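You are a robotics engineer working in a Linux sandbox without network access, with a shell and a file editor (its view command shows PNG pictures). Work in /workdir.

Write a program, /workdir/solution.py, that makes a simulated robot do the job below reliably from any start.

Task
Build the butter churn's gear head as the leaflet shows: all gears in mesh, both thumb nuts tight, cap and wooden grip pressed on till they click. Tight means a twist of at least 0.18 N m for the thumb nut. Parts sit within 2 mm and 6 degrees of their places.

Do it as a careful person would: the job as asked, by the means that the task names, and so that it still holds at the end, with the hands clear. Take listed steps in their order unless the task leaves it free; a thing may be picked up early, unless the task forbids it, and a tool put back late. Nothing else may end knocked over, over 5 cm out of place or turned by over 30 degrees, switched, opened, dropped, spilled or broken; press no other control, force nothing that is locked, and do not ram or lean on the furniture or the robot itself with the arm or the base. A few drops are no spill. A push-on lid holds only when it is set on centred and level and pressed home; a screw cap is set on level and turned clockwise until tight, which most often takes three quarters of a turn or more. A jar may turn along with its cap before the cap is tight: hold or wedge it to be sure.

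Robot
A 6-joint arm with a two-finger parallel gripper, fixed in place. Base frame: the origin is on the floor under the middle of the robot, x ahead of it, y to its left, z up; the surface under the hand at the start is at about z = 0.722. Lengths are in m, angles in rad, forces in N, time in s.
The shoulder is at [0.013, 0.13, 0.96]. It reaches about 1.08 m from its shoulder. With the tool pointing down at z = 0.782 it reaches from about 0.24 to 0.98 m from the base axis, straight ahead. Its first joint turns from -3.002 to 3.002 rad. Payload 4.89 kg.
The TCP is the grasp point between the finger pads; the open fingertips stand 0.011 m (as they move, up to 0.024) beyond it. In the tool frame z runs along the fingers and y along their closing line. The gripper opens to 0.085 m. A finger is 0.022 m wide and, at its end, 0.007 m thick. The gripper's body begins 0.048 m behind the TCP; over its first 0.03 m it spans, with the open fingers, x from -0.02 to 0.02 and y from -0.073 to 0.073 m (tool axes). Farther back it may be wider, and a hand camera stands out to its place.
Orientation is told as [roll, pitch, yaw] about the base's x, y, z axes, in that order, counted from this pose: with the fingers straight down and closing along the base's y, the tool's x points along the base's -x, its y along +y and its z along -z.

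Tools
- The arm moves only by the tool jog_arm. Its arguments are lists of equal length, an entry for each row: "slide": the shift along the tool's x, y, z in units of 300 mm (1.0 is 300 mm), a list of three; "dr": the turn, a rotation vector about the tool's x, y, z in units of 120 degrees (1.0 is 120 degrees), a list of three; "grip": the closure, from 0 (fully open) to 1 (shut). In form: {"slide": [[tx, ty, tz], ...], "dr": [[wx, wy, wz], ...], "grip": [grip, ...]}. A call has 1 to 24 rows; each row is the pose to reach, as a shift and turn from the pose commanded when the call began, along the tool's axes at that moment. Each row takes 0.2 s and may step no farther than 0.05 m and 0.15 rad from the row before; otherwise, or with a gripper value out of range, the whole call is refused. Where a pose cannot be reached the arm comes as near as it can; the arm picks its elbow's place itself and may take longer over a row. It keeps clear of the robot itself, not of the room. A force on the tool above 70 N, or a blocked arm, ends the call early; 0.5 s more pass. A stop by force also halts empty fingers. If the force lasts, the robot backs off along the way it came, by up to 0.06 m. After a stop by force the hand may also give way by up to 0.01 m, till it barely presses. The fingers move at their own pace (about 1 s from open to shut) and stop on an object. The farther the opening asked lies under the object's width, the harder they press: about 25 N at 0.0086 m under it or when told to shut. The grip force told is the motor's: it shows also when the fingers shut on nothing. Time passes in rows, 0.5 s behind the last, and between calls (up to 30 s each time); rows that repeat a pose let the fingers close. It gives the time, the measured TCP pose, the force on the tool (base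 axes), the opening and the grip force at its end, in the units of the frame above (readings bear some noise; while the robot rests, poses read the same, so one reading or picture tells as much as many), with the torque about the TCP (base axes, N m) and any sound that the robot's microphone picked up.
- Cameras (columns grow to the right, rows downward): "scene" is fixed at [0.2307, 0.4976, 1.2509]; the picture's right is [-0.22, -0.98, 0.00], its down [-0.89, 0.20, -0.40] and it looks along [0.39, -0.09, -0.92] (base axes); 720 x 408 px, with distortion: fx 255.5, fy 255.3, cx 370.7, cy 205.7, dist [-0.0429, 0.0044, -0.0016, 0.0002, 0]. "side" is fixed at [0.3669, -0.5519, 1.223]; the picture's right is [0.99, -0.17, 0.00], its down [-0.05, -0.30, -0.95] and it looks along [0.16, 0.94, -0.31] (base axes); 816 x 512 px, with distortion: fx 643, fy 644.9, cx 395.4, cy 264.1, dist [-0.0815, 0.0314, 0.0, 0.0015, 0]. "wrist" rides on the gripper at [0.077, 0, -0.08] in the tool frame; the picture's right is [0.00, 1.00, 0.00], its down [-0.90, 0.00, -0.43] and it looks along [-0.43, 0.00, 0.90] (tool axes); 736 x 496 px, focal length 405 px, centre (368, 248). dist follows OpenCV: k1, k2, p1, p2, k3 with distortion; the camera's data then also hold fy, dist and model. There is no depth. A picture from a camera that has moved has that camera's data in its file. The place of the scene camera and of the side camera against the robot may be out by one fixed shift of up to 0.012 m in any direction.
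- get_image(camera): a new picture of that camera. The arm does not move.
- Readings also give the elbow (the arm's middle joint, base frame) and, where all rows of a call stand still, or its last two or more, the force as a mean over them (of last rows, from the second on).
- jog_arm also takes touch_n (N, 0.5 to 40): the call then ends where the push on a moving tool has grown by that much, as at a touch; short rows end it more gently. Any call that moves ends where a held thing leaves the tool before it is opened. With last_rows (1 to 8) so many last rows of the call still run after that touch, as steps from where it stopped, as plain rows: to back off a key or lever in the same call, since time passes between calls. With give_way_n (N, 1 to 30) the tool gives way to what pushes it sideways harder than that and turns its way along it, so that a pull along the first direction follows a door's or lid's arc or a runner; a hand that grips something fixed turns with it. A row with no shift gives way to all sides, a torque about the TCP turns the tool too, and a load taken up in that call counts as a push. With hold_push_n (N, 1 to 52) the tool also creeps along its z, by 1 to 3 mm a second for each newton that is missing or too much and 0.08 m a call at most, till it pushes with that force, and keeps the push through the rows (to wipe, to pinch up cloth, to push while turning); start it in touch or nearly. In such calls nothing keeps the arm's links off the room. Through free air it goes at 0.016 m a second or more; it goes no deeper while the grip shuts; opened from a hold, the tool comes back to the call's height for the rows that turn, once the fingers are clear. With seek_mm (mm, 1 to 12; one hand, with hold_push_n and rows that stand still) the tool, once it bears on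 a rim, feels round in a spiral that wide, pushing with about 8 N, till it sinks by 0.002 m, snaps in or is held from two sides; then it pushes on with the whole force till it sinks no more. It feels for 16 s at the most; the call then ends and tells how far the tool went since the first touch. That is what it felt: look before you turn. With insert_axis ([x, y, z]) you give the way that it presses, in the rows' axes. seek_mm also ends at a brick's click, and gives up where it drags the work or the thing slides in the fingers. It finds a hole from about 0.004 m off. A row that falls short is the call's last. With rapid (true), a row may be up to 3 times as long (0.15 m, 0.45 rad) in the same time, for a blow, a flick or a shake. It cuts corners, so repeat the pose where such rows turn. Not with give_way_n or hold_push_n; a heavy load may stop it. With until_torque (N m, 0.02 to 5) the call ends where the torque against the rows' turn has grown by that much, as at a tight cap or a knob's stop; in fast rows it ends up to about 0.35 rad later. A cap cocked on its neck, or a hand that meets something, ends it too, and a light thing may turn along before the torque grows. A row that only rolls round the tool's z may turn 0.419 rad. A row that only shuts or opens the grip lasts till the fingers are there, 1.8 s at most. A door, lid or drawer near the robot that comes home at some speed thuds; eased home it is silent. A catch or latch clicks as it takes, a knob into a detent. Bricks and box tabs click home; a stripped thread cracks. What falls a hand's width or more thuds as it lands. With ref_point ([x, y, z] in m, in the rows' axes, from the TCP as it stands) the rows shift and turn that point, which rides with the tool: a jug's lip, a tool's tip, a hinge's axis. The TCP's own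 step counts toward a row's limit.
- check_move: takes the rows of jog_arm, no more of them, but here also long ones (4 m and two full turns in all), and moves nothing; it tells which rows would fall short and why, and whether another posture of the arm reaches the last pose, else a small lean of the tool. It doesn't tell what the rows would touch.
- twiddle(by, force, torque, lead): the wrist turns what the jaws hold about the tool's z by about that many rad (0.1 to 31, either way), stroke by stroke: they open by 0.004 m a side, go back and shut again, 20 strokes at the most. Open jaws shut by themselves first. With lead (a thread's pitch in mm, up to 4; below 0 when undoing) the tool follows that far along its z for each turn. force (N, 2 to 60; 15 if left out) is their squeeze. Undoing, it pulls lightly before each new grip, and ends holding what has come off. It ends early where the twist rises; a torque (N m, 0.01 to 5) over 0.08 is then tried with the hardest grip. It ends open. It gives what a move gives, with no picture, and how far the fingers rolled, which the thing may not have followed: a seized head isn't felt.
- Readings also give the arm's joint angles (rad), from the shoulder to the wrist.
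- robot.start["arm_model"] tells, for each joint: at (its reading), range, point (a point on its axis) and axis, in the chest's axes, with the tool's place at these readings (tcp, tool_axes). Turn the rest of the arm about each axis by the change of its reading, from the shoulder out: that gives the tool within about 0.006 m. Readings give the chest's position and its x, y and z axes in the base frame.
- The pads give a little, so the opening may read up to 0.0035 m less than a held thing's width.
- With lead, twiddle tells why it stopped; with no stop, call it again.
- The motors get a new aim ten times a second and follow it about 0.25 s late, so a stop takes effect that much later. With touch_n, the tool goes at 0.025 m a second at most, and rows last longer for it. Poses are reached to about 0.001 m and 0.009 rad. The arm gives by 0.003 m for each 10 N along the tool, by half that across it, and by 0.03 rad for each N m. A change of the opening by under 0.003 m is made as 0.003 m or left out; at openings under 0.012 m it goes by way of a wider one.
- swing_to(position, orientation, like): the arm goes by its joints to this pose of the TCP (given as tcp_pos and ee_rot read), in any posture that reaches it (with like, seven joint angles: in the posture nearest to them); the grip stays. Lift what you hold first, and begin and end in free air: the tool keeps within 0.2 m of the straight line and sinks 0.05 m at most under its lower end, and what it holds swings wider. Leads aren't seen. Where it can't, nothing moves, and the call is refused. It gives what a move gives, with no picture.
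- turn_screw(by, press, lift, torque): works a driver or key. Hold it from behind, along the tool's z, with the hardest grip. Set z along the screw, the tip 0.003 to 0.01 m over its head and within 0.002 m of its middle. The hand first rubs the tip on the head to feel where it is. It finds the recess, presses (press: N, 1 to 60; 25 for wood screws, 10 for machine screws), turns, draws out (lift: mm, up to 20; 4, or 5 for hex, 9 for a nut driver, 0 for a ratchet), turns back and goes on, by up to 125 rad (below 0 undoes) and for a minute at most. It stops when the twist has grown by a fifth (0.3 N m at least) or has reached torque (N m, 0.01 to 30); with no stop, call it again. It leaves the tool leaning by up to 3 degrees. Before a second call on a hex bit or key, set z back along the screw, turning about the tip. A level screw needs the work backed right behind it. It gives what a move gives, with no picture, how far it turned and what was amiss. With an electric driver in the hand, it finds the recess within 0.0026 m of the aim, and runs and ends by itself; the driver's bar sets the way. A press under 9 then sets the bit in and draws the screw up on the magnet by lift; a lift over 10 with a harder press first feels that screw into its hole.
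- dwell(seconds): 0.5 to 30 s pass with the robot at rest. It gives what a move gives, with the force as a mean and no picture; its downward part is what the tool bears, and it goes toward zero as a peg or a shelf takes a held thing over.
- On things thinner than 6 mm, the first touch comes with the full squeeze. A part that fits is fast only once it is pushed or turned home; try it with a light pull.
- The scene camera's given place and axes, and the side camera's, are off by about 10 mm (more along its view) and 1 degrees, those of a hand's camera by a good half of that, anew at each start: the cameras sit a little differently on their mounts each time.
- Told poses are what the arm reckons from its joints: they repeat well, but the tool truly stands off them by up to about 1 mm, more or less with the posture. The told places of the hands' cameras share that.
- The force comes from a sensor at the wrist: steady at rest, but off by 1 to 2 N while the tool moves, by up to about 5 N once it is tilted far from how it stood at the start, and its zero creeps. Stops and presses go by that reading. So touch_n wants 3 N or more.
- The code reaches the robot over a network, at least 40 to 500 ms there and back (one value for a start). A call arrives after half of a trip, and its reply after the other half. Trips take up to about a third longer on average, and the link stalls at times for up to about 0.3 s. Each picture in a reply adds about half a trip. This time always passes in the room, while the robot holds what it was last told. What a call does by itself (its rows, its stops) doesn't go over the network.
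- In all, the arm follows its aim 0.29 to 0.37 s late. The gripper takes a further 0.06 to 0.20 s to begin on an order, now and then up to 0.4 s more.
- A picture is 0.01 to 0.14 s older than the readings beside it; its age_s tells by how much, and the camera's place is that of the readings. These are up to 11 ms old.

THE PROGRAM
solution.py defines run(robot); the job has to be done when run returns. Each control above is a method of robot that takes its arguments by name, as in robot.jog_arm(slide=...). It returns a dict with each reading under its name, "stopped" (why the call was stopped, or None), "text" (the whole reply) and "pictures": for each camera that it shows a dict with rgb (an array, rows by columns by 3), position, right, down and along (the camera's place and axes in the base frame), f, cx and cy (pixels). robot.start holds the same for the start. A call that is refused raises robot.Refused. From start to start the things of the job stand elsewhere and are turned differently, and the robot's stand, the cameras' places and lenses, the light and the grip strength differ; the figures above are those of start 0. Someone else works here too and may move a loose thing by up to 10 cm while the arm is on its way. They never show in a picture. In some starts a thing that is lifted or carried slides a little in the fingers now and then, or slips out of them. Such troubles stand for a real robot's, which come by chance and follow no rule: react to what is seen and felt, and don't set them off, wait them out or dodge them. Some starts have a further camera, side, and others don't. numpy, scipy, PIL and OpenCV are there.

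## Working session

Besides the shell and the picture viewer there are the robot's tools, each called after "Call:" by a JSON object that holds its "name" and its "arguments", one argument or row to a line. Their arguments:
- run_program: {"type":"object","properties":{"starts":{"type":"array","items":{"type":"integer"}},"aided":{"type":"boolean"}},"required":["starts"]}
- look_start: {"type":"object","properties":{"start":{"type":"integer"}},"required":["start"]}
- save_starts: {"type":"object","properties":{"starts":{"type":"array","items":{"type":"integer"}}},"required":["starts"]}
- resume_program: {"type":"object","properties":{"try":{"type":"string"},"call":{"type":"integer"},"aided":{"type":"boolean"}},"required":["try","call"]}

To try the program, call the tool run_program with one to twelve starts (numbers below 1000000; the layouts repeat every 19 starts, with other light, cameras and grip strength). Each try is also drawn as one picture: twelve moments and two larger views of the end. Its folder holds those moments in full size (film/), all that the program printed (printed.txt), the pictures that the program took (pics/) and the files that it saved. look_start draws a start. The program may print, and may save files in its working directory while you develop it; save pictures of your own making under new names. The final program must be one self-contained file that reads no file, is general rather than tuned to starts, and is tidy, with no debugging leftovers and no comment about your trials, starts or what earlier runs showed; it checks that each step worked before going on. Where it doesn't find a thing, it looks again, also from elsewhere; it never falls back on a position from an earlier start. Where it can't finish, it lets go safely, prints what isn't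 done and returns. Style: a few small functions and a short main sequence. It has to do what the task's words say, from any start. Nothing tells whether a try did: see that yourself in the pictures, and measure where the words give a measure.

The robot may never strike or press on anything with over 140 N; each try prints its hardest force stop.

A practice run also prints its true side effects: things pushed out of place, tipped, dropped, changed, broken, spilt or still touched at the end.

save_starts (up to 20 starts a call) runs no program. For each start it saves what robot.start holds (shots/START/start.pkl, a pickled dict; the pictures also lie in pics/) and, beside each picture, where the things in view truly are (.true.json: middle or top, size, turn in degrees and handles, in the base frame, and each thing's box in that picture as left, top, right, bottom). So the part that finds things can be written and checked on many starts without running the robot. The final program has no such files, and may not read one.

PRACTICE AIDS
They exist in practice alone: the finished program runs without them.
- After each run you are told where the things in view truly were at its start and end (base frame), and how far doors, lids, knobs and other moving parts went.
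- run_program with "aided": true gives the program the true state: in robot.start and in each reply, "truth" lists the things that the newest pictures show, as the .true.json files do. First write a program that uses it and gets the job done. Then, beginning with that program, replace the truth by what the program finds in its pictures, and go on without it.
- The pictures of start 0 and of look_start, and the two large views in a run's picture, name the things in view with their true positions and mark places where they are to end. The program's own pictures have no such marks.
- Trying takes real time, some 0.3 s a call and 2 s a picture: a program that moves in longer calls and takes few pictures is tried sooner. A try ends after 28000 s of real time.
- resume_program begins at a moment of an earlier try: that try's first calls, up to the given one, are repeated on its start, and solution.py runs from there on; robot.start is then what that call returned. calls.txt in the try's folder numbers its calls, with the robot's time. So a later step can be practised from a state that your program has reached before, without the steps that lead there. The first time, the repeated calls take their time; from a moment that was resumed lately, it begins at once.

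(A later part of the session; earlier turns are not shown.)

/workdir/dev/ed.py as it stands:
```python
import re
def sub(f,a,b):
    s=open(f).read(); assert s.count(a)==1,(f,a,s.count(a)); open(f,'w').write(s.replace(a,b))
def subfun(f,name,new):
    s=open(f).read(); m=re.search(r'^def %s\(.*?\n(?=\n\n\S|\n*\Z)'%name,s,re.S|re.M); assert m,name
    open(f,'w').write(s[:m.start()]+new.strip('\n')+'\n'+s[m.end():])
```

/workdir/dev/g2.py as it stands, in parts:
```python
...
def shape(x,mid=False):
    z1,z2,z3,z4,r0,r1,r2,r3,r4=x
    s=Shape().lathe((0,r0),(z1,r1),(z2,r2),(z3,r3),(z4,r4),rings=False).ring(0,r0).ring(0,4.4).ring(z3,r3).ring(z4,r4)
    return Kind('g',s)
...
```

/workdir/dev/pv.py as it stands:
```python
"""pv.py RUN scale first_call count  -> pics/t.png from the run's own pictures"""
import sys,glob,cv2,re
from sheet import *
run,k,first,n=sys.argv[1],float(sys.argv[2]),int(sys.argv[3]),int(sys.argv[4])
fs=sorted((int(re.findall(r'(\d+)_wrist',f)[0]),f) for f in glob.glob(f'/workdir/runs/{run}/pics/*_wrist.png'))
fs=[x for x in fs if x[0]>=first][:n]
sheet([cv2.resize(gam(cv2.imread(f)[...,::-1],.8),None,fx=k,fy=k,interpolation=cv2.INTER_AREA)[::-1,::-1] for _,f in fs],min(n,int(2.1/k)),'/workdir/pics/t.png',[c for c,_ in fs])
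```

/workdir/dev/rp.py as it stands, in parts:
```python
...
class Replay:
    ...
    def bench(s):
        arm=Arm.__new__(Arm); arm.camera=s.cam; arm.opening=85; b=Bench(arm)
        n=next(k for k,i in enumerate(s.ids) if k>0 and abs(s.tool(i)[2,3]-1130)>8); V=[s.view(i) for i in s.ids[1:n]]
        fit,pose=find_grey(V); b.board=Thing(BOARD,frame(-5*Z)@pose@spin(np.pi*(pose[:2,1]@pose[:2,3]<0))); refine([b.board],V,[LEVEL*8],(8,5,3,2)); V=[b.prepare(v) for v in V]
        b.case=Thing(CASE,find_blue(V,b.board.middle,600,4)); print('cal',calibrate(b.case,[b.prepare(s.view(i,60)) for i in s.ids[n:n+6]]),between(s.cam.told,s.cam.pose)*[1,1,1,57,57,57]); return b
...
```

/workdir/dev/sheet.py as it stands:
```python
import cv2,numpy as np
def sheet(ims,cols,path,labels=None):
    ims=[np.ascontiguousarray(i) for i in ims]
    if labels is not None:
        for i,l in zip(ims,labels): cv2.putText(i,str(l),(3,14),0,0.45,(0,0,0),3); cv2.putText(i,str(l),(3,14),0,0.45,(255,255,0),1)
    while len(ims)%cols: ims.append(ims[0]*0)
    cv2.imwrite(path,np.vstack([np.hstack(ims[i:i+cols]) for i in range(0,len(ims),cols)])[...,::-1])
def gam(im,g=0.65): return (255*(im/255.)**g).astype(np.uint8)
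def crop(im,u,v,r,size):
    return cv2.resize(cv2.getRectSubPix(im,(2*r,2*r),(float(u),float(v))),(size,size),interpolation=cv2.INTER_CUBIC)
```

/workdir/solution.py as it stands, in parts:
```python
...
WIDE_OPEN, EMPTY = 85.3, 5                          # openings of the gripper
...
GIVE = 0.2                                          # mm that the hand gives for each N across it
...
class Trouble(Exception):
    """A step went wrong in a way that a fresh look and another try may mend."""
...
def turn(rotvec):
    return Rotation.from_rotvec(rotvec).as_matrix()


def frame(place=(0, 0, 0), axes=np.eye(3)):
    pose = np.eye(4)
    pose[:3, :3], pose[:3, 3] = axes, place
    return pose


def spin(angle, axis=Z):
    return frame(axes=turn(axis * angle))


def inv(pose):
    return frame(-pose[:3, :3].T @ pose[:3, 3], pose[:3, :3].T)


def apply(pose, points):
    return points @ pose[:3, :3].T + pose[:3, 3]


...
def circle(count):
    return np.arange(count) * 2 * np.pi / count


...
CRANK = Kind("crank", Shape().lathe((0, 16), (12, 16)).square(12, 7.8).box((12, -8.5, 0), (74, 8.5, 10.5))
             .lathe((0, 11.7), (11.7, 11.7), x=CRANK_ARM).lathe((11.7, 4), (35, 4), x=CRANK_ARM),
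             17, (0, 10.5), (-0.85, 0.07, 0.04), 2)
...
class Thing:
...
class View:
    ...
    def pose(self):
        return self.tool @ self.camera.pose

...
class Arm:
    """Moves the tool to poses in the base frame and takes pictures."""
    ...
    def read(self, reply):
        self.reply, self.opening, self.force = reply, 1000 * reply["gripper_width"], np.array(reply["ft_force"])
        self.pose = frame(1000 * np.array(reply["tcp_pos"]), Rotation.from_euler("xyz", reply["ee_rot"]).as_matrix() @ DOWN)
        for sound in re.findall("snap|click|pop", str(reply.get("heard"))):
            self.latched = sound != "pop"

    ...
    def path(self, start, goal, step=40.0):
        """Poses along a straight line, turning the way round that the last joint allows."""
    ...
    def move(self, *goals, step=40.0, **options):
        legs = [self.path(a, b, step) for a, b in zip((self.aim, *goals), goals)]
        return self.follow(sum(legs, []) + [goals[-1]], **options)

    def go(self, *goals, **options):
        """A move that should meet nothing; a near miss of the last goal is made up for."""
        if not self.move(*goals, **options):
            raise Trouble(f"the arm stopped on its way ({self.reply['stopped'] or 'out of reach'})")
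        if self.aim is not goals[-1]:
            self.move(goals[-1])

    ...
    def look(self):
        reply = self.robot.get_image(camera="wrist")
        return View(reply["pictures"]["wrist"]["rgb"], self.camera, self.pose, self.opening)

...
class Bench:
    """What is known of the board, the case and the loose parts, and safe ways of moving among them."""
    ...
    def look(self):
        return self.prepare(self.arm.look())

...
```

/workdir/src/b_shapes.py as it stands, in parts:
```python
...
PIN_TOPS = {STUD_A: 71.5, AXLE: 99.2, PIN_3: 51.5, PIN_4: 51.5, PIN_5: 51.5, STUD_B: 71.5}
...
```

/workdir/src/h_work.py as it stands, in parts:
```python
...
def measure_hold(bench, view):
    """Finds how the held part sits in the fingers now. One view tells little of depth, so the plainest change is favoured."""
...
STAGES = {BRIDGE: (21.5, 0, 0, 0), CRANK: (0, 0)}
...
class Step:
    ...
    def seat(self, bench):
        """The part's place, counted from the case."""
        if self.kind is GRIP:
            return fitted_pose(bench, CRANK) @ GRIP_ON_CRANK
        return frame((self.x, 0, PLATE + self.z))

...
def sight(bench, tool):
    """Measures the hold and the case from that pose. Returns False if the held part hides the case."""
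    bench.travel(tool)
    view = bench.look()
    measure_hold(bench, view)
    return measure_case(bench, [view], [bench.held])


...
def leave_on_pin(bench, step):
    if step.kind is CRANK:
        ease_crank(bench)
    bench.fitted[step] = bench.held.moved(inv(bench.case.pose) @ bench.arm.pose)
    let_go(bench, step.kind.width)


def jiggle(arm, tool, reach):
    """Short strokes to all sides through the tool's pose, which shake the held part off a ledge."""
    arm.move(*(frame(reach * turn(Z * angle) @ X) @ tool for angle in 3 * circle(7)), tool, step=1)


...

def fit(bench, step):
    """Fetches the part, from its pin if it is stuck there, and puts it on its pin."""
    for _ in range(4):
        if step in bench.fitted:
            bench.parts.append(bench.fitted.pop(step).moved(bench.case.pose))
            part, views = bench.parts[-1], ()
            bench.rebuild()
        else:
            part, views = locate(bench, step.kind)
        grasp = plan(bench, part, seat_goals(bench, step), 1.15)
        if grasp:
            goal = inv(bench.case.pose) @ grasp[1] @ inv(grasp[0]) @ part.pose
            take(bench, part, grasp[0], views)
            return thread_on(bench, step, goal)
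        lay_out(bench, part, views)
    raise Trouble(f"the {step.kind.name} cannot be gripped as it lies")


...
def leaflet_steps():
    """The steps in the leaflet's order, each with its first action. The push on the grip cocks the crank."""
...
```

```bash
cd /workdir && cp -r src src_046 && cat > /tmp/e5.py <<'E'
import sys,re; sys.path.insert(0,'dev')
from ed import *
f='src/h_work.py'
s=open(f).read()
a,b=s.index('def jiggle('),s.index('def fit(')
s=s[:a]+'''class Descent:
    """The held part's way down its pin to a goal, which counts from the case."""

    def __init__(self, bench, step, goal):
        self.bench, self.arm, self.kind, self.seat, self.goal = bench, bench.arm, step.kind, step.seat(bench), goal
        self.lead = step.lead - apply(inv(self.seat) @ goal, step.kind.shape.skin)[:, 2].min()

    def tool(self, height, twist=0.0):
        """The tool's pose when the part is that far above the goal."""
        part = self.seat @ frame(Z * height, turn(Z * twist)) @ inv(self.seat) @ self.goal
        return self.bench.case.pose @ part @ inv(self.bench.held.pose)

    @property
    def offset(self):
        part = inv(self.bench.case.pose) @ self.arm.pose @ self.bench.held.pose
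        return (part - self.goal)[:3, 3] @ self.seat[:3, :3]

    @property
    def height(self):
        return self.offset[2]

    def lower(self, height, twist=0.0):
        return self.arm.move(self.tool(height, twist), step=1.5, touch_n=4.5 if self.kind in STAGES else 7)

    def shake_down(self):
        """Works a long part past its ledges by short strokes to all sides, and yields to the push of the pins."""
        arm, unloaded = self.arm, self.arm.force
        for stage, reach in zip(STAGES.get(self.kind, ()), (1.8, 2.2, 2.6, 3)):
            self.lower(stage)
            if self.height > 1.5:
                middle = self.tool(max(stage, self.height - 1.2))
                arm.move(*(frame(reach * turn(Z * angle) @ X) @ middle for angle in 3 * circle(7)), middle, step=1)
                push = (arm.force - unloaded) @ self.bench.case.pose[:3, :3]
                self.goal = frame(GIVE * push * (1, 1, 0)) @ self.goal

    def slide_down(self):
        """Lowers the part; where it is held up, feels for the pin or turns it till it meshes."""
        arm, kind = self.arm, self.kind
        twist, twists = 0, cycle(np.array([0.5, 0.25, -0.25, -0.5]) * 2 * np.pi / (kind.teeth or 14))
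        for _ in range(6):
            if self.lower(0, twist) or self.height < 2 or arm.opening < EMPTY:
                break
            if self.height > min(self.lead - 4, 14):
                down = arm.aim[:3, :3].T @ -(self.bench.case.pose @ self.seat)[:3, 2]
                arm.follow([arm.aim] * 4, hold_push_n=9, seek_mm=4, insert_axis=down.tolist())
            elif kind.teeth or kind is CRANK:
                arm.move(self.tool(self.height + 1.5, twist), self.tool(self.height + 1.5, twist := next(twists)))
            else:
                break


def thread_on(bench, step, goal):
    """Slides the held part down its pin to the goal and lets go."""
    way = Descent(bench, step, goal)
    any(sight(bench, way.tool(way.lead + 45) @ frame(aside * Y)) for aside in (0, 80, -80))
    sight(bench, way.tool(way.lead + 9))
    bench.arm.latched = step.fastened = False
    bench.arm.go(way.tool(way.lead + 4))
    way.shake_down()
    way.slide_down()
    if step.kind in STAGES:
        measure_hold(bench, bench.look())    # it may have turned between the fingers instead of going down
    if way.height > (4 if step.kind in STAGES else way.lead - 4) or np.hypot(*way.offset[:2]) > 7:
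        raise Trouble(f"the {step.kind.name} does not find its pin")
    leave_on_pin(bench, step)


'''+s[b:]
open(f,'w').write(s)
E
python /tmp/e5.py; ./build; python -m pyflakes solution.py 2>&1 | head; awk 'length>130' solution.py; wc -l solution.py; md5sum solution.py
cat > dev/n13.py <<'E'
"""old and new thread_on give the same calls on a scripted arm"""
import glob,numpy as np,types
def load(d):
    m=types.ModuleType(d); import sys; sys.modules[d]=m; exec(''.join(open(f).read() for f in sorted(glob.glob(f'/workdir/{d}/[a-z]_*.py'))),m.__dict__); return m
def calls(m,k,seed):
    rng=np.random.default_rng(seed); out=[]; arm=m.Arm.__new__(m.Arm); arm.closure=1.; arm.aim=arm.pose=m.frame((600,400,950),m.DOWN); arm.opening=20; arm.force=np.zeros(3)
    def follow(path,**o):
        out.append((np.array(path),o)); stop='touch_n' in o and rng.random()<.7; arm.aim=arm.pose=path[int(len(path)*rng.uniform(.2,.9))] if stop else path[-1]; arm.force=rng.normal(0,3,3); return not stop
    arm.follow=follow; arm.reply={'stopped':None}; b=m.Bench(arm); b.case=m.Thing(m.CASE,m.frame((600,400,731))@m.spin(.5)@m.spin(.02,m.Y)); b.look=lambda:None
    steps=list(dict(m.leaflet_steps()))
    for s in steps[:k]: b.fitted[s]=m.Thing(s.kind,s.seat(b))
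    s=steps[k]; b.held=m.Thing(s.kind,m.frame((1,0,25),m.DOWN),True); m.sight=lambda b,t:arm.move(t); m.measure_hold=lambda b,v:out.append((np.zeros(1),'hold'))
    try: m.thread_on(b,s,s.seat(b)@m.frame((0,0,s.rest))); out.append((np.zeros(1),'ok'))
    except m.Trouble as t: out.append((np.zeros(1),str(t)))
    return out
A,B=load('src_046'),load('src'); n=0
for k in range(15):
    for seed in range(12):
        a,b=calls(A,k,seed),calls(B,k,seed); assert len(a)==len(b),(k,seed)
        for (p,o),(q,r) in zip(a,b): assert p.shape==q.shape and np.allclose(p,q) and str(o)==str(r),(k,seed,o,r); n+=1
print('same',n)
E
./py dev/n13.py; free -m | head -2; df -h /workdir | tail -1
```

```text
python3.13: No module named pyflakes
1691 solution.py
9fa69f55ffe6e8f840be89ec3b5ff3fe  solution.py
               total        used        free      shared  buff/cache   available
Mem:            3984         374        3469          13         384        3609
/dev/vda        252G  7.0G   75G   9% /
Traceback (most recent call last):
  File "/workdir/dev/n13.py", line 20, in <module>
    for (p,o),(q,r) in zip(a,b): assert p.shape==q.shape and np.allclose(p,q) and str(o)==str(r),(k,seed,o,r); n+=1
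                                        ^^^^^^^^^^^^^^^^^^^^^^^^^^^^^^^^^^^^^^^^^^^^^^^^^^^^^^^^
AssertionError: (0, 1, {'hold_push_n': 9, 'seek_mm': 4, 'insert_axis': [1.0000614915417516e-12, -4.626209629492082e-19, 0.9999999999999997]}, {'hold_push_n': 9, 'seek_mm': 4, 'insert_axis': [1.0000614915417516e-12, -4.617142102162444e-19, 0.9999999999999998]})
```

```bash
cd /workdir && python - <<'E'
s=open('dev/n13.py').read().replace("str(o)==str(r)","(o==r if isinstance(o,str) else o.keys()==r.keys() and all(np.allclose(o[x],r[x]) for x in o))")
open('dev/n13.py','w').write(s)
E
./py dev/n13.py; python -c "import solution; print(solution.run)"; grep -nE "DEBUG|STATE|pickle|open\(" solution.py; md5sum solution.py
```

```text
<function run at 0x7fedad2a76a0>
9fa69f55ffe6e8f840be89ec3b5ff3fe  solution.pyTraceback (most recent call last):
  File "/workdir/dev/n13.py", line 20, in <module>
    for (p,o),(q,r) in zip(a,b): assert p.shape==q.shape and np.allclose(p,q) and (o==r if isinstance(o,str) else o.keys()==r.keys() and all(np.allclose(o[x],r[x]) for x in o)),(k,seed,o,r); n+=1
                                        ^^^^^^^^^^^^^^^^^^^^^^^^^^^^^^^^^^^^^^^^^^^^^^^^^^^^^^^^^^^^^^^^^^^^^^^^^^^^^^^^^^^^^^^^^^^^^^^^^^^^^^^^^^^^^^^^^^^^^^^^^^^^^^^^^^^^^^^^
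AssertionError: (10, 0, {'touch_n': 7}, {'touch_n': 7})
```

```bash
cd /workdir && cat >> /tmp/x.py <<'E'
E
python - <<'E'
s=open('dev/n13.py').read()
s=s[:s.index("A,B=load")]+'''A,B=load('src_046'),load('src')
a,b=calls(A,10,0),calls(B,10,0)
for (p,o),(q,r) in zip(a,b):
    if p.shape!=q.shape: print(p.shape,q.shape,np.linalg.norm((p[-1]-p[0])[:3,3])*(len(p)-1)/(len(p)-2)/1.5,np.allclose(p[-1],q[-1])); break
for m in A,B:
    for x in m.PIN_TOPS: m.PIN_TOPS[x]+=.013
n=0
for k in range(15):
    for seed in range(12):
        a,b=calls(A,k,seed),calls(B,k,seed)
        ok=len(a)==len(b) and all(p.shape==q.shape and np.allclose(p,q) for (p,o),(q,r) in zip(a,b)); n+=ok
        if not ok:
            j=next(j for j,((p,o),(q,r)) in enumerate(zip(a,b)) if p.shape!=q.shape or not np.allclose(p,q)); print(k,seed,j,a[j][0].shape,b[j][0].shape,np.allclose(a[j][0][-1],b[j][0][-1]))
print('same',n,'of 180')
'''
open('dev/n13.py','w').write(s)
E
./py dev/n13.py
```

```text
(9, 4, 4) (8, 4, 4) 7.000000000000068 True
same 180 of 180
```

Call:
{"name": "run_program", "arguments": {
  "starts": [1019,1020,1021,1022,1023,1024]
}}

```text
start 1019: the program ran to its end; ended at 79 s after 43 calls; force stops 0; side effects: none; picture: runs/047_start1019/film.png
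truly, at the start (base frame, m): gear case middle [0.609, 0.445, 0.779], turned 55.0 degrees; wide bush middle [0.78, 0.51, 0.737], turned -33.0 degrees; pinion middle [0.847, 0.296, 0.739], turned -30.0 degrees; collar middle [0.661, 0.305, 0.738], turned 133.0 degrees; pinion middle [0.953, 0.059, 0.739], turned 153.0 degrees; collar middle [1.001, 0.318, 0.738], turned 19.0 degrees; double gear middle [0.577, 0.757, 0.746], turned -143.0 degrees; drive gear middle [0.435, 0.677, 0.76], turned 22.0 degrees; pillar middle [0.702, 0.337, 0.747], turned 148.0 degrees; pillar middle [0.878, 0.045, 0.731], turned 133.0 degrees; bridge middle [0.946, 0.294, 0.746], turned -46.0 degrees; crank middle [0.467, 0.814, 0.749], turned 148.0 degrees; thumb nut middle [0.937, 0.207, 0.738], turned -172.0 degrees; thumb nut middle [1.04, 0.161, 0.738], turned -52.0 degrees; axle cap middle [0.729, 0.605, 0.739], turned -53.0 degrees; wooden grip middle [0.689, 0.656, 0.744], turned 125.0 degrees
truly, at the end (base frame, m): gear case middle [0.609, 0.445, 0.779], turned 55.0 degrees; wide bush middle [0.78, 0.51, 0.737], turned -33.0 degrees; pinion middle [0.847, 0.296, 0.739], turned -30.0 degrees; collar middle [0.661, 0.305, 0.738], turned 133.0 degrees; pinion middle [0.953, 0.059, 0.739], turned 153.0 degrees; collar middle [1.001, 0.318, 0.738], turned 19.0 degrees; double gear middle [0.577, 0.757, 0.746], turned -143.0 degrees; drive gear middle [0.435, 0.677, 0.76], turned 22.0 degrees; pillar middle [0.702, 0.337, 0.747], turned 148.0 degrees; pillar middle [0.878, 0.045, 0.731], turned 133.0 degrees; bridge middle [0.946, 0.294, 0.746], turned -46.0 degrees; crank middle [0.467, 0.814, 0.749], turned 148.0 degrees; thumb nut middle [0.937, 0.207, 0.738], turned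 -172.0 degrees; thumb nut middle [1.04, 0.161, 0.738], turned -52.0 degrees; axle cap middle [0.729, 0.605, 0.739], turned -53.0 degrees; wooden grip middle [0.689, 0.656, 0.744], turned 125.0 degrees
Stopped: the work board is not in sight. Not done: wide bush, pinion, pinion, double gear, drive gear, pillar, pillar, collar, collar, bridge, thumb nut, thumb nut, crank, wooden grip, axle cap.

start 1020: the program ran to its end; ended at 1834 s after 589 calls; force stops 0; side effects: none; picture: runs/047_start1020/film.png
truly, at the start (base frame, m): gear case middle [0.609, 0.393, 0.781], turned -135.0 degrees; wide bush middle [0.312, 0.527, 0.737], turned 85.0 degrees; pinion middle [0.811, 0.399, 0.739], turned 159.0 degrees; collar middle [0.809, 0.183, 0.738], turned 112.0 degrees; pinion middle [0.784, 0.136, 0.739], turned -20.0 degrees; collar middle [0.644, 0.179, 0.738], turned -113.0 degrees; double gear middle [0.476, 0.566, 0.746], turned 33.0 degrees; drive gear middle [0.187, 0.737, 0.76], turned 102.0 degrees; pillar middle [0.476, 0.478, 0.747], turned 22.0 degrees; pillar middle [0.504, 0.422, 0.747], turned -106.0 degrees; bridge middle [0.791, 0.31, 0.746], turned -44.0 degrees; crank middle [0.355, 0.724, 0.749], turned 73.0 degrees; thumb nut middle [0.865, 0.343, 0.738], turned 158.0 degrees; thumb nut middle [0.716, 0.091, 0.732], turned -132.0 degrees; axle cap middle [0.255, 0.649, 0.739], turned -84.0 degrees; wooden grip middle [0.415, 0.485, 0.744], turned 138.0 degrees
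truly, at the end (base frame, m): gear case middle [0.609, 0.393, 0.781], turned -135.0 degrees; wide bush middle [0.647, 0.43, 0.758], turned 76.0 degrees; pinion middle [0.581, 0.364, 0.76], turned 169.0 degrees; collar middle [0.559, 0.343, 0.776], turned 162.0 degrees; pinion middle [0.559, 0.343, 0.76], turned 50.0 degrees; collar middle [0.58, 0.364, 0.776], turned -77.0 degrees; double gear middle [0.611, 0.395, 0.767], turned 38.0 degrees; drive gear middle [0.647, 0.43, 0.792], turned 46.0 degrees; pillar middle [0.535, 0.319, 0.768], turned 37.0 degrees; pillar middle [0.683, 0.467, 0.768], turned -94.0 degrees; bridge middle [0.609, 0.392, 0.787], turned -135.0 degrees; crank middle [0.619, 0.401, 0.823], turned -134.0 degrees; thumb nut middle [0.683, 0.467, 0.797], turned 175.0 degrees; thumb nut middle [0.535, 0.319, 0.797], turned -153.0 degrees; axle cap middle [0.647, 0.43, 0.83], turned -98.0 degrees; wooden grip middle [0.588, 0.369, 0.839], turned 116.0 degrees
The gear head is built.

start 1021: the program ran to its end; ended at 1921 s after 617 calls; force stops 0; side effects: none; picture: runs/047_start1021/film.png
truly, at the start (base frame, m): gear case middle [0.717, 0.461, 0.781], turned -43.0 degrees; wide bush middle [0.599, 0.446, 0.737], turned -67.0 degrees; pinion middle [0.877, 0.485, 0.739], turned -98.0 degrees; collar middle [0.732, 0.298, 0.738], turned -20.0 degrees; pinion middle [0.669, 0.389, 0.739], turned 29.0 degrees; collar middle [0.905, 0.079, 0.738], turned 156.0 degrees; double gear middle [0.448, 0.503, 0.746], turned 29.0 degrees; drive gear middle [0.317, 0.71, 0.76], turned 171.0 degrees; pillar middle [0.766, 0.528, 0.747], turned -57.0 degrees; pillar middle [0.971, 0.049, 0.747], turned 96.0 degrees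; bridge middle [0.957, 0.293, 0.746], turned -43.0 degrees; crank middle [0.445, 0.67, 0.749], turned 70.0 degrees; thumb nut middle [0.813, 0.161, 0.738], turned 111.0 degrees; thumb nut middle [1.033, 0.143, 0.738], turned 19.0 degrees; axle cap middle [0.568, 0.392, 0.739], turned 4.0 degrees; wooden grip middle [0.572, 0.683, 0.744], turned -7.0 degrees
truly, at the end (base frame, m): gear case middle [0.717, 0.461, 0.781], turned -43.0 degrees; wide bush middle [0.678, 0.498, 0.758], turned -145.0 degrees; pinion middle [0.769, 0.413, 0.76], turned -28.0 degrees; collar middle [0.747, 0.434, 0.776], turned -80.0 degrees; pinion middle [0.747, 0.433, 0.76], turned -42.0 degrees; collar middle [0.768, 0.413, 0.776], turned 113.0 degrees; double gear middle [0.715, 0.462, 0.767], turned -49.0 degrees; drive gear middle [0.679, 0.497, 0.792], turned 47.0 degrees; pillar middle [0.641, 0.533, 0.768], turned -151.0 degrees; pillar middle [0.793, 0.389, 0.768], turned 55.0 degrees; bridge middle [0.718, 0.461, 0.787], turned -43.0 degrees; crank middle [0.708, 0.47, 0.823], turned -43.0 degrees; thumb nut middle [0.641, 0.533, 0.797], turned 52.0 degrees; thumb nut middle [0.794, 0.389, 0.797], turned -38.0 degrees; axle cap middle [0.679, 0.497, 0.83], turned -69.0 degrees; wooden grip middle [0.74, 0.439, 0.839], turned 155.0 degrees
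Trying again: the arm stopped on its way (stopped in row 6: the held thing left the tool; the commanded pose is now the measured one).
The gear head is built.

start 1022: the program ran to its end; ended at 1600 s after 583 calls; force stops 0; side effects: none; picture: runs/047_start1022/film.png
truly, at the start (base frame, m): gear case middle [0.513, 0.304, 0.781], turned -47.0 degrees; wide bush middle [0.34, 0.706, 0.737], turned 5.0 degrees; pinion middle [0.723, 0.02, 0.736], turned 161.0 degrees; collar middle [0.783, -0.042, 0.729], turned 154.0 degrees; pinion middle [0.781, 0.136, 0.739], turned -57.0 degrees; collar middle [0.676, 0.231, 0.738], turned 26.0 degrees; double gear middle [0.391, 0.541, 0.746], turned -142.0 degrees; drive gear middle [0.213, 0.608, 0.76], turned 69.0 degrees; pillar middle [0.666, 0.168, 0.747], turned 158.0 degrees; pillar middle [0.623, 0.094, 0.731], turned -46.0 degrees; bridge middle [0.843, 0.198, 0.746], turned -45.0 degrees; crank middle [0.471, 0.668, 0.749], turned -58.0 degrees; thumb nut middle [0.877, 0.264, 0.738], turned -54.0 degrees; thumb nut middle [0.818, 0.0, 0.738], turned 172.0 degrees; axle cap middle [0.557, 0.533, 0.739], turned -27.0 degrees; wooden grip middle [0.441, 0.615, 0.744], turned -59.0 degrees
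truly, at the end (base frame, m): gear case middle [0.513, 0.304, 0.781], turned -47.0 degrees; wide bush middle [0.477, 0.342, 0.758], turned -102.0 degrees; pinion middle [0.562, 0.252, 0.76], turned 128.0 degrees; collar middle [0.561, 0.252, 0.776], turned 62.0 degrees; pinion middle [0.541, 0.274, 0.76], turned -110.0 degrees; collar middle [0.541, 0.274, 0.776], turned -37.0 degrees; double gear middle [0.511, 0.305, 0.767], turned 127.0 degrees; drive gear middle [0.477, 0.342, 0.792], turned -46.0 degrees; pillar middle [0.441, 0.381, 0.768], turned 102.0 degrees; pillar middle [0.585, 0.228, 0.768], turned -92.0 degrees; bridge middle [0.514, 0.303, 0.787], turned -47.0 degrees; crank middle [0.504, 0.313, 0.823], turned -46.0 degrees; thumb nut middle [0.441, 0.38, 0.797], turned -133.0 degrees; thumb nut middle [0.585, 0.227, 0.797], turned 122.0 degrees; axle cap middle [0.477, 0.342, 0.83], turned -104.0 degrees; wooden grip middle [0.535, 0.281, 0.839], turned -161.0 degrees
The gear head is built.

start 1023: the program ran to its end; ended at 1640 s after 614 calls; force stops 0; side effects: none; picture: runs/047_start1023/film.png
truly, at the start (base frame, m): gear case middle [0.624, 0.58, 0.781], turned -45.0 degrees; wide bush middle [0.567, 0.497, 0.737], turned -162.0 degrees; pinion middle [0.695, 0.417, 0.739], turned -98.0 degrees; collar middle [0.57, 0.379, 0.729], turned 96.0 degrees; pinion middle [0.889, 0.482, 0.739], turned 42.0 degrees; collar middle [0.767, 0.244, 0.738], turned 17.0 degrees; double gear middle [0.459, 0.578, 0.746], turned 42.0 degrees; drive gear middle [0.265, 0.785, 0.76], turned -63.0 degrees; pillar middle [0.825, 0.56, 0.747], turned 57.0 degrees; pillar middle [0.521, 0.547, 0.747], turned 20.0 degrees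; bridge middle [0.858, 0.403, 0.746], turned -45.0 degrees; crank middle [0.374, 0.728, 0.749], turned -160.0 degrees; thumb nut middle [0.862, 0.232, 0.738], turned 125.0 degrees; thumb nut middle [0.617, 0.411, 0.738], turned -168.0 degrees; axle cap middle [0.702, 0.659, 0.739], turned -166.0 degrees; wooden grip middle [0.479, 0.681, 0.744], turned -74.0 degrees
truly, at the end (base frame, m): gear case middle [0.624, 0.578, 0.781], turned -46.0 degrees; wide bush middle [0.586, 0.616, 0.758], turned 124.0 degrees; pinion middle [0.652, 0.55, 0.76], turned -155.0 degrees; collar middle [0.651, 0.549, 0.776], turned 21.0 degrees; pinion middle [0.673, 0.528, 0.76], turned 164.0 degrees; collar middle [0.673, 0.528, 0.776], turned -44.0 degrees; double gear middle [0.622, 0.58, 0.767], turned -44.0 degrees; drive gear middle [0.587, 0.616, 0.792], turned -136.0 degrees; pillar middle [0.696, 0.503, 0.768], turned -17.0 degrees; pillar middle [0.55, 0.654, 0.768], turned -73.0 degrees; bridge middle [0.624, 0.579, 0.787], turned -46.0 degrees; crank middle [0.615, 0.587, 0.823], turned -45.0 degrees; thumb nut middle [0.697, 0.503, 0.797], turned 58.0 degrees; thumb nut middle [0.55, 0.654, 0.797], turned 102.0 degrees; axle cap middle [0.587, 0.616, 0.83], turned -31.0 degrees; wooden grip middle [0.646, 0.556, 0.84], turned 138.0 degrees
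The gear head is built.

start 1024: the program ran to its end; ended at 2115 s after 723 calls; force stops 0; side effects: none; picture: runs/047_start1024/film.png
truly, at the start (base frame, m): gear case middle [0.671, 0.539, 0.781], turned 140.0 degrees; wide bush middle [0.374, 0.731, 0.737], turned 40.0 degrees; pinion middle [0.489, 0.387, 0.735], turned 87.0 degrees; collar middle [0.635, 0.338, 0.738], turned -163.0 degrees; pinion middle [0.728, 0.337, 0.739], turned -127.0 degrees; collar middle [0.938, 0.386, 0.738], turned -1.0 degrees; double gear middle [0.412, 0.591, 0.746], turned -111.0 degrees; drive gear middle [0.311, 0.645, 0.76], turned 77.0 degrees; pillar middle [0.876, 0.407, 0.747], turned 60.0 degrees; pillar middle [0.871, 0.129, 0.747], turned -167.0 degrees; bridge middle [0.889, 0.298, 0.746], turned -45.0 degrees; crank middle [0.418, 0.802, 0.749], turned -138.0 degrees; thumb nut middle [0.802, 0.176, 0.738], turned 57.0 degrees; thumb nut middle [0.968, 0.326, 0.738], turned -146.0 degrees; axle cap middle [0.459, 0.682, 0.739], turned 78.0 degrees; wooden grip middle [0.51, 0.76, 0.744], turned 12.0 degrees
truly, at the end (base frame, m): gear case middle [0.671, 0.539, 0.781], turned 140.0 degrees; wide bush middle [0.712, 0.504, 0.758], turned -62.0 degrees; pinion middle [0.617, 0.584, 0.76], turned 25.0 degrees; collar middle [0.64, 0.564, 0.776], turned 137.0 degrees; pinion middle [0.64, 0.564, 0.76], turned 175.0 degrees; collar middle [0.617, 0.584, 0.776], turned -54.0 degrees; double gear middle [0.673, 0.537, 0.767], turned 167.0 degrees; drive gear middle [0.712, 0.505, 0.792], turned -40.0 degrees; pillar middle [0.752, 0.472, 0.768], turned 2.0 degrees; pillar middle [0.59, 0.605, 0.768], turned 152.0 degrees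; bridge middle [0.67, 0.539, 0.787], turned 140.0 degrees; crank middle [0.681, 0.53, 0.823], turned 140.0 degrees; thumb nut middle [0.59, 0.605, 0.797], turned 1.0 degrees; thumb nut middle [0.752, 0.472, 0.797], turned 142.0 degrees; axle cap middle [0.712, 0.505, 0.83], turned -7.0 degrees; wooden grip middle [0.646, 0.559, 0.839], turned -69.0 degrees
Trying again: the fingers missed the double gear.
Trying again: there is no room for the fingers.
Trying again: there is no room for the fingers.
The gear head is built.
```

```bash
cd /workdir; cp -r src src_047; ls runs/047_start1019/pics | grep png | tr '\n' ' '; ./py dev/pv.py 047_start1019 0.6 0 9
```

```text
000_scene.png 000_side.png 000_wrist.png 003_wrist.png 006_wrist.png 008_wrist.png 011_wrist.png 013_wrist.png 016_wrist.png 018_wrist.png 021_wrist.png 023_wrist.png 026_wrist.png 029_wrist.png 031_wrist.png 034_wrist.png 038_wrist.png 040_wrist.png 043_wrist.png 045_wrist.png 048_wrist.png 050_wrist.png 053_wrist.png 
```

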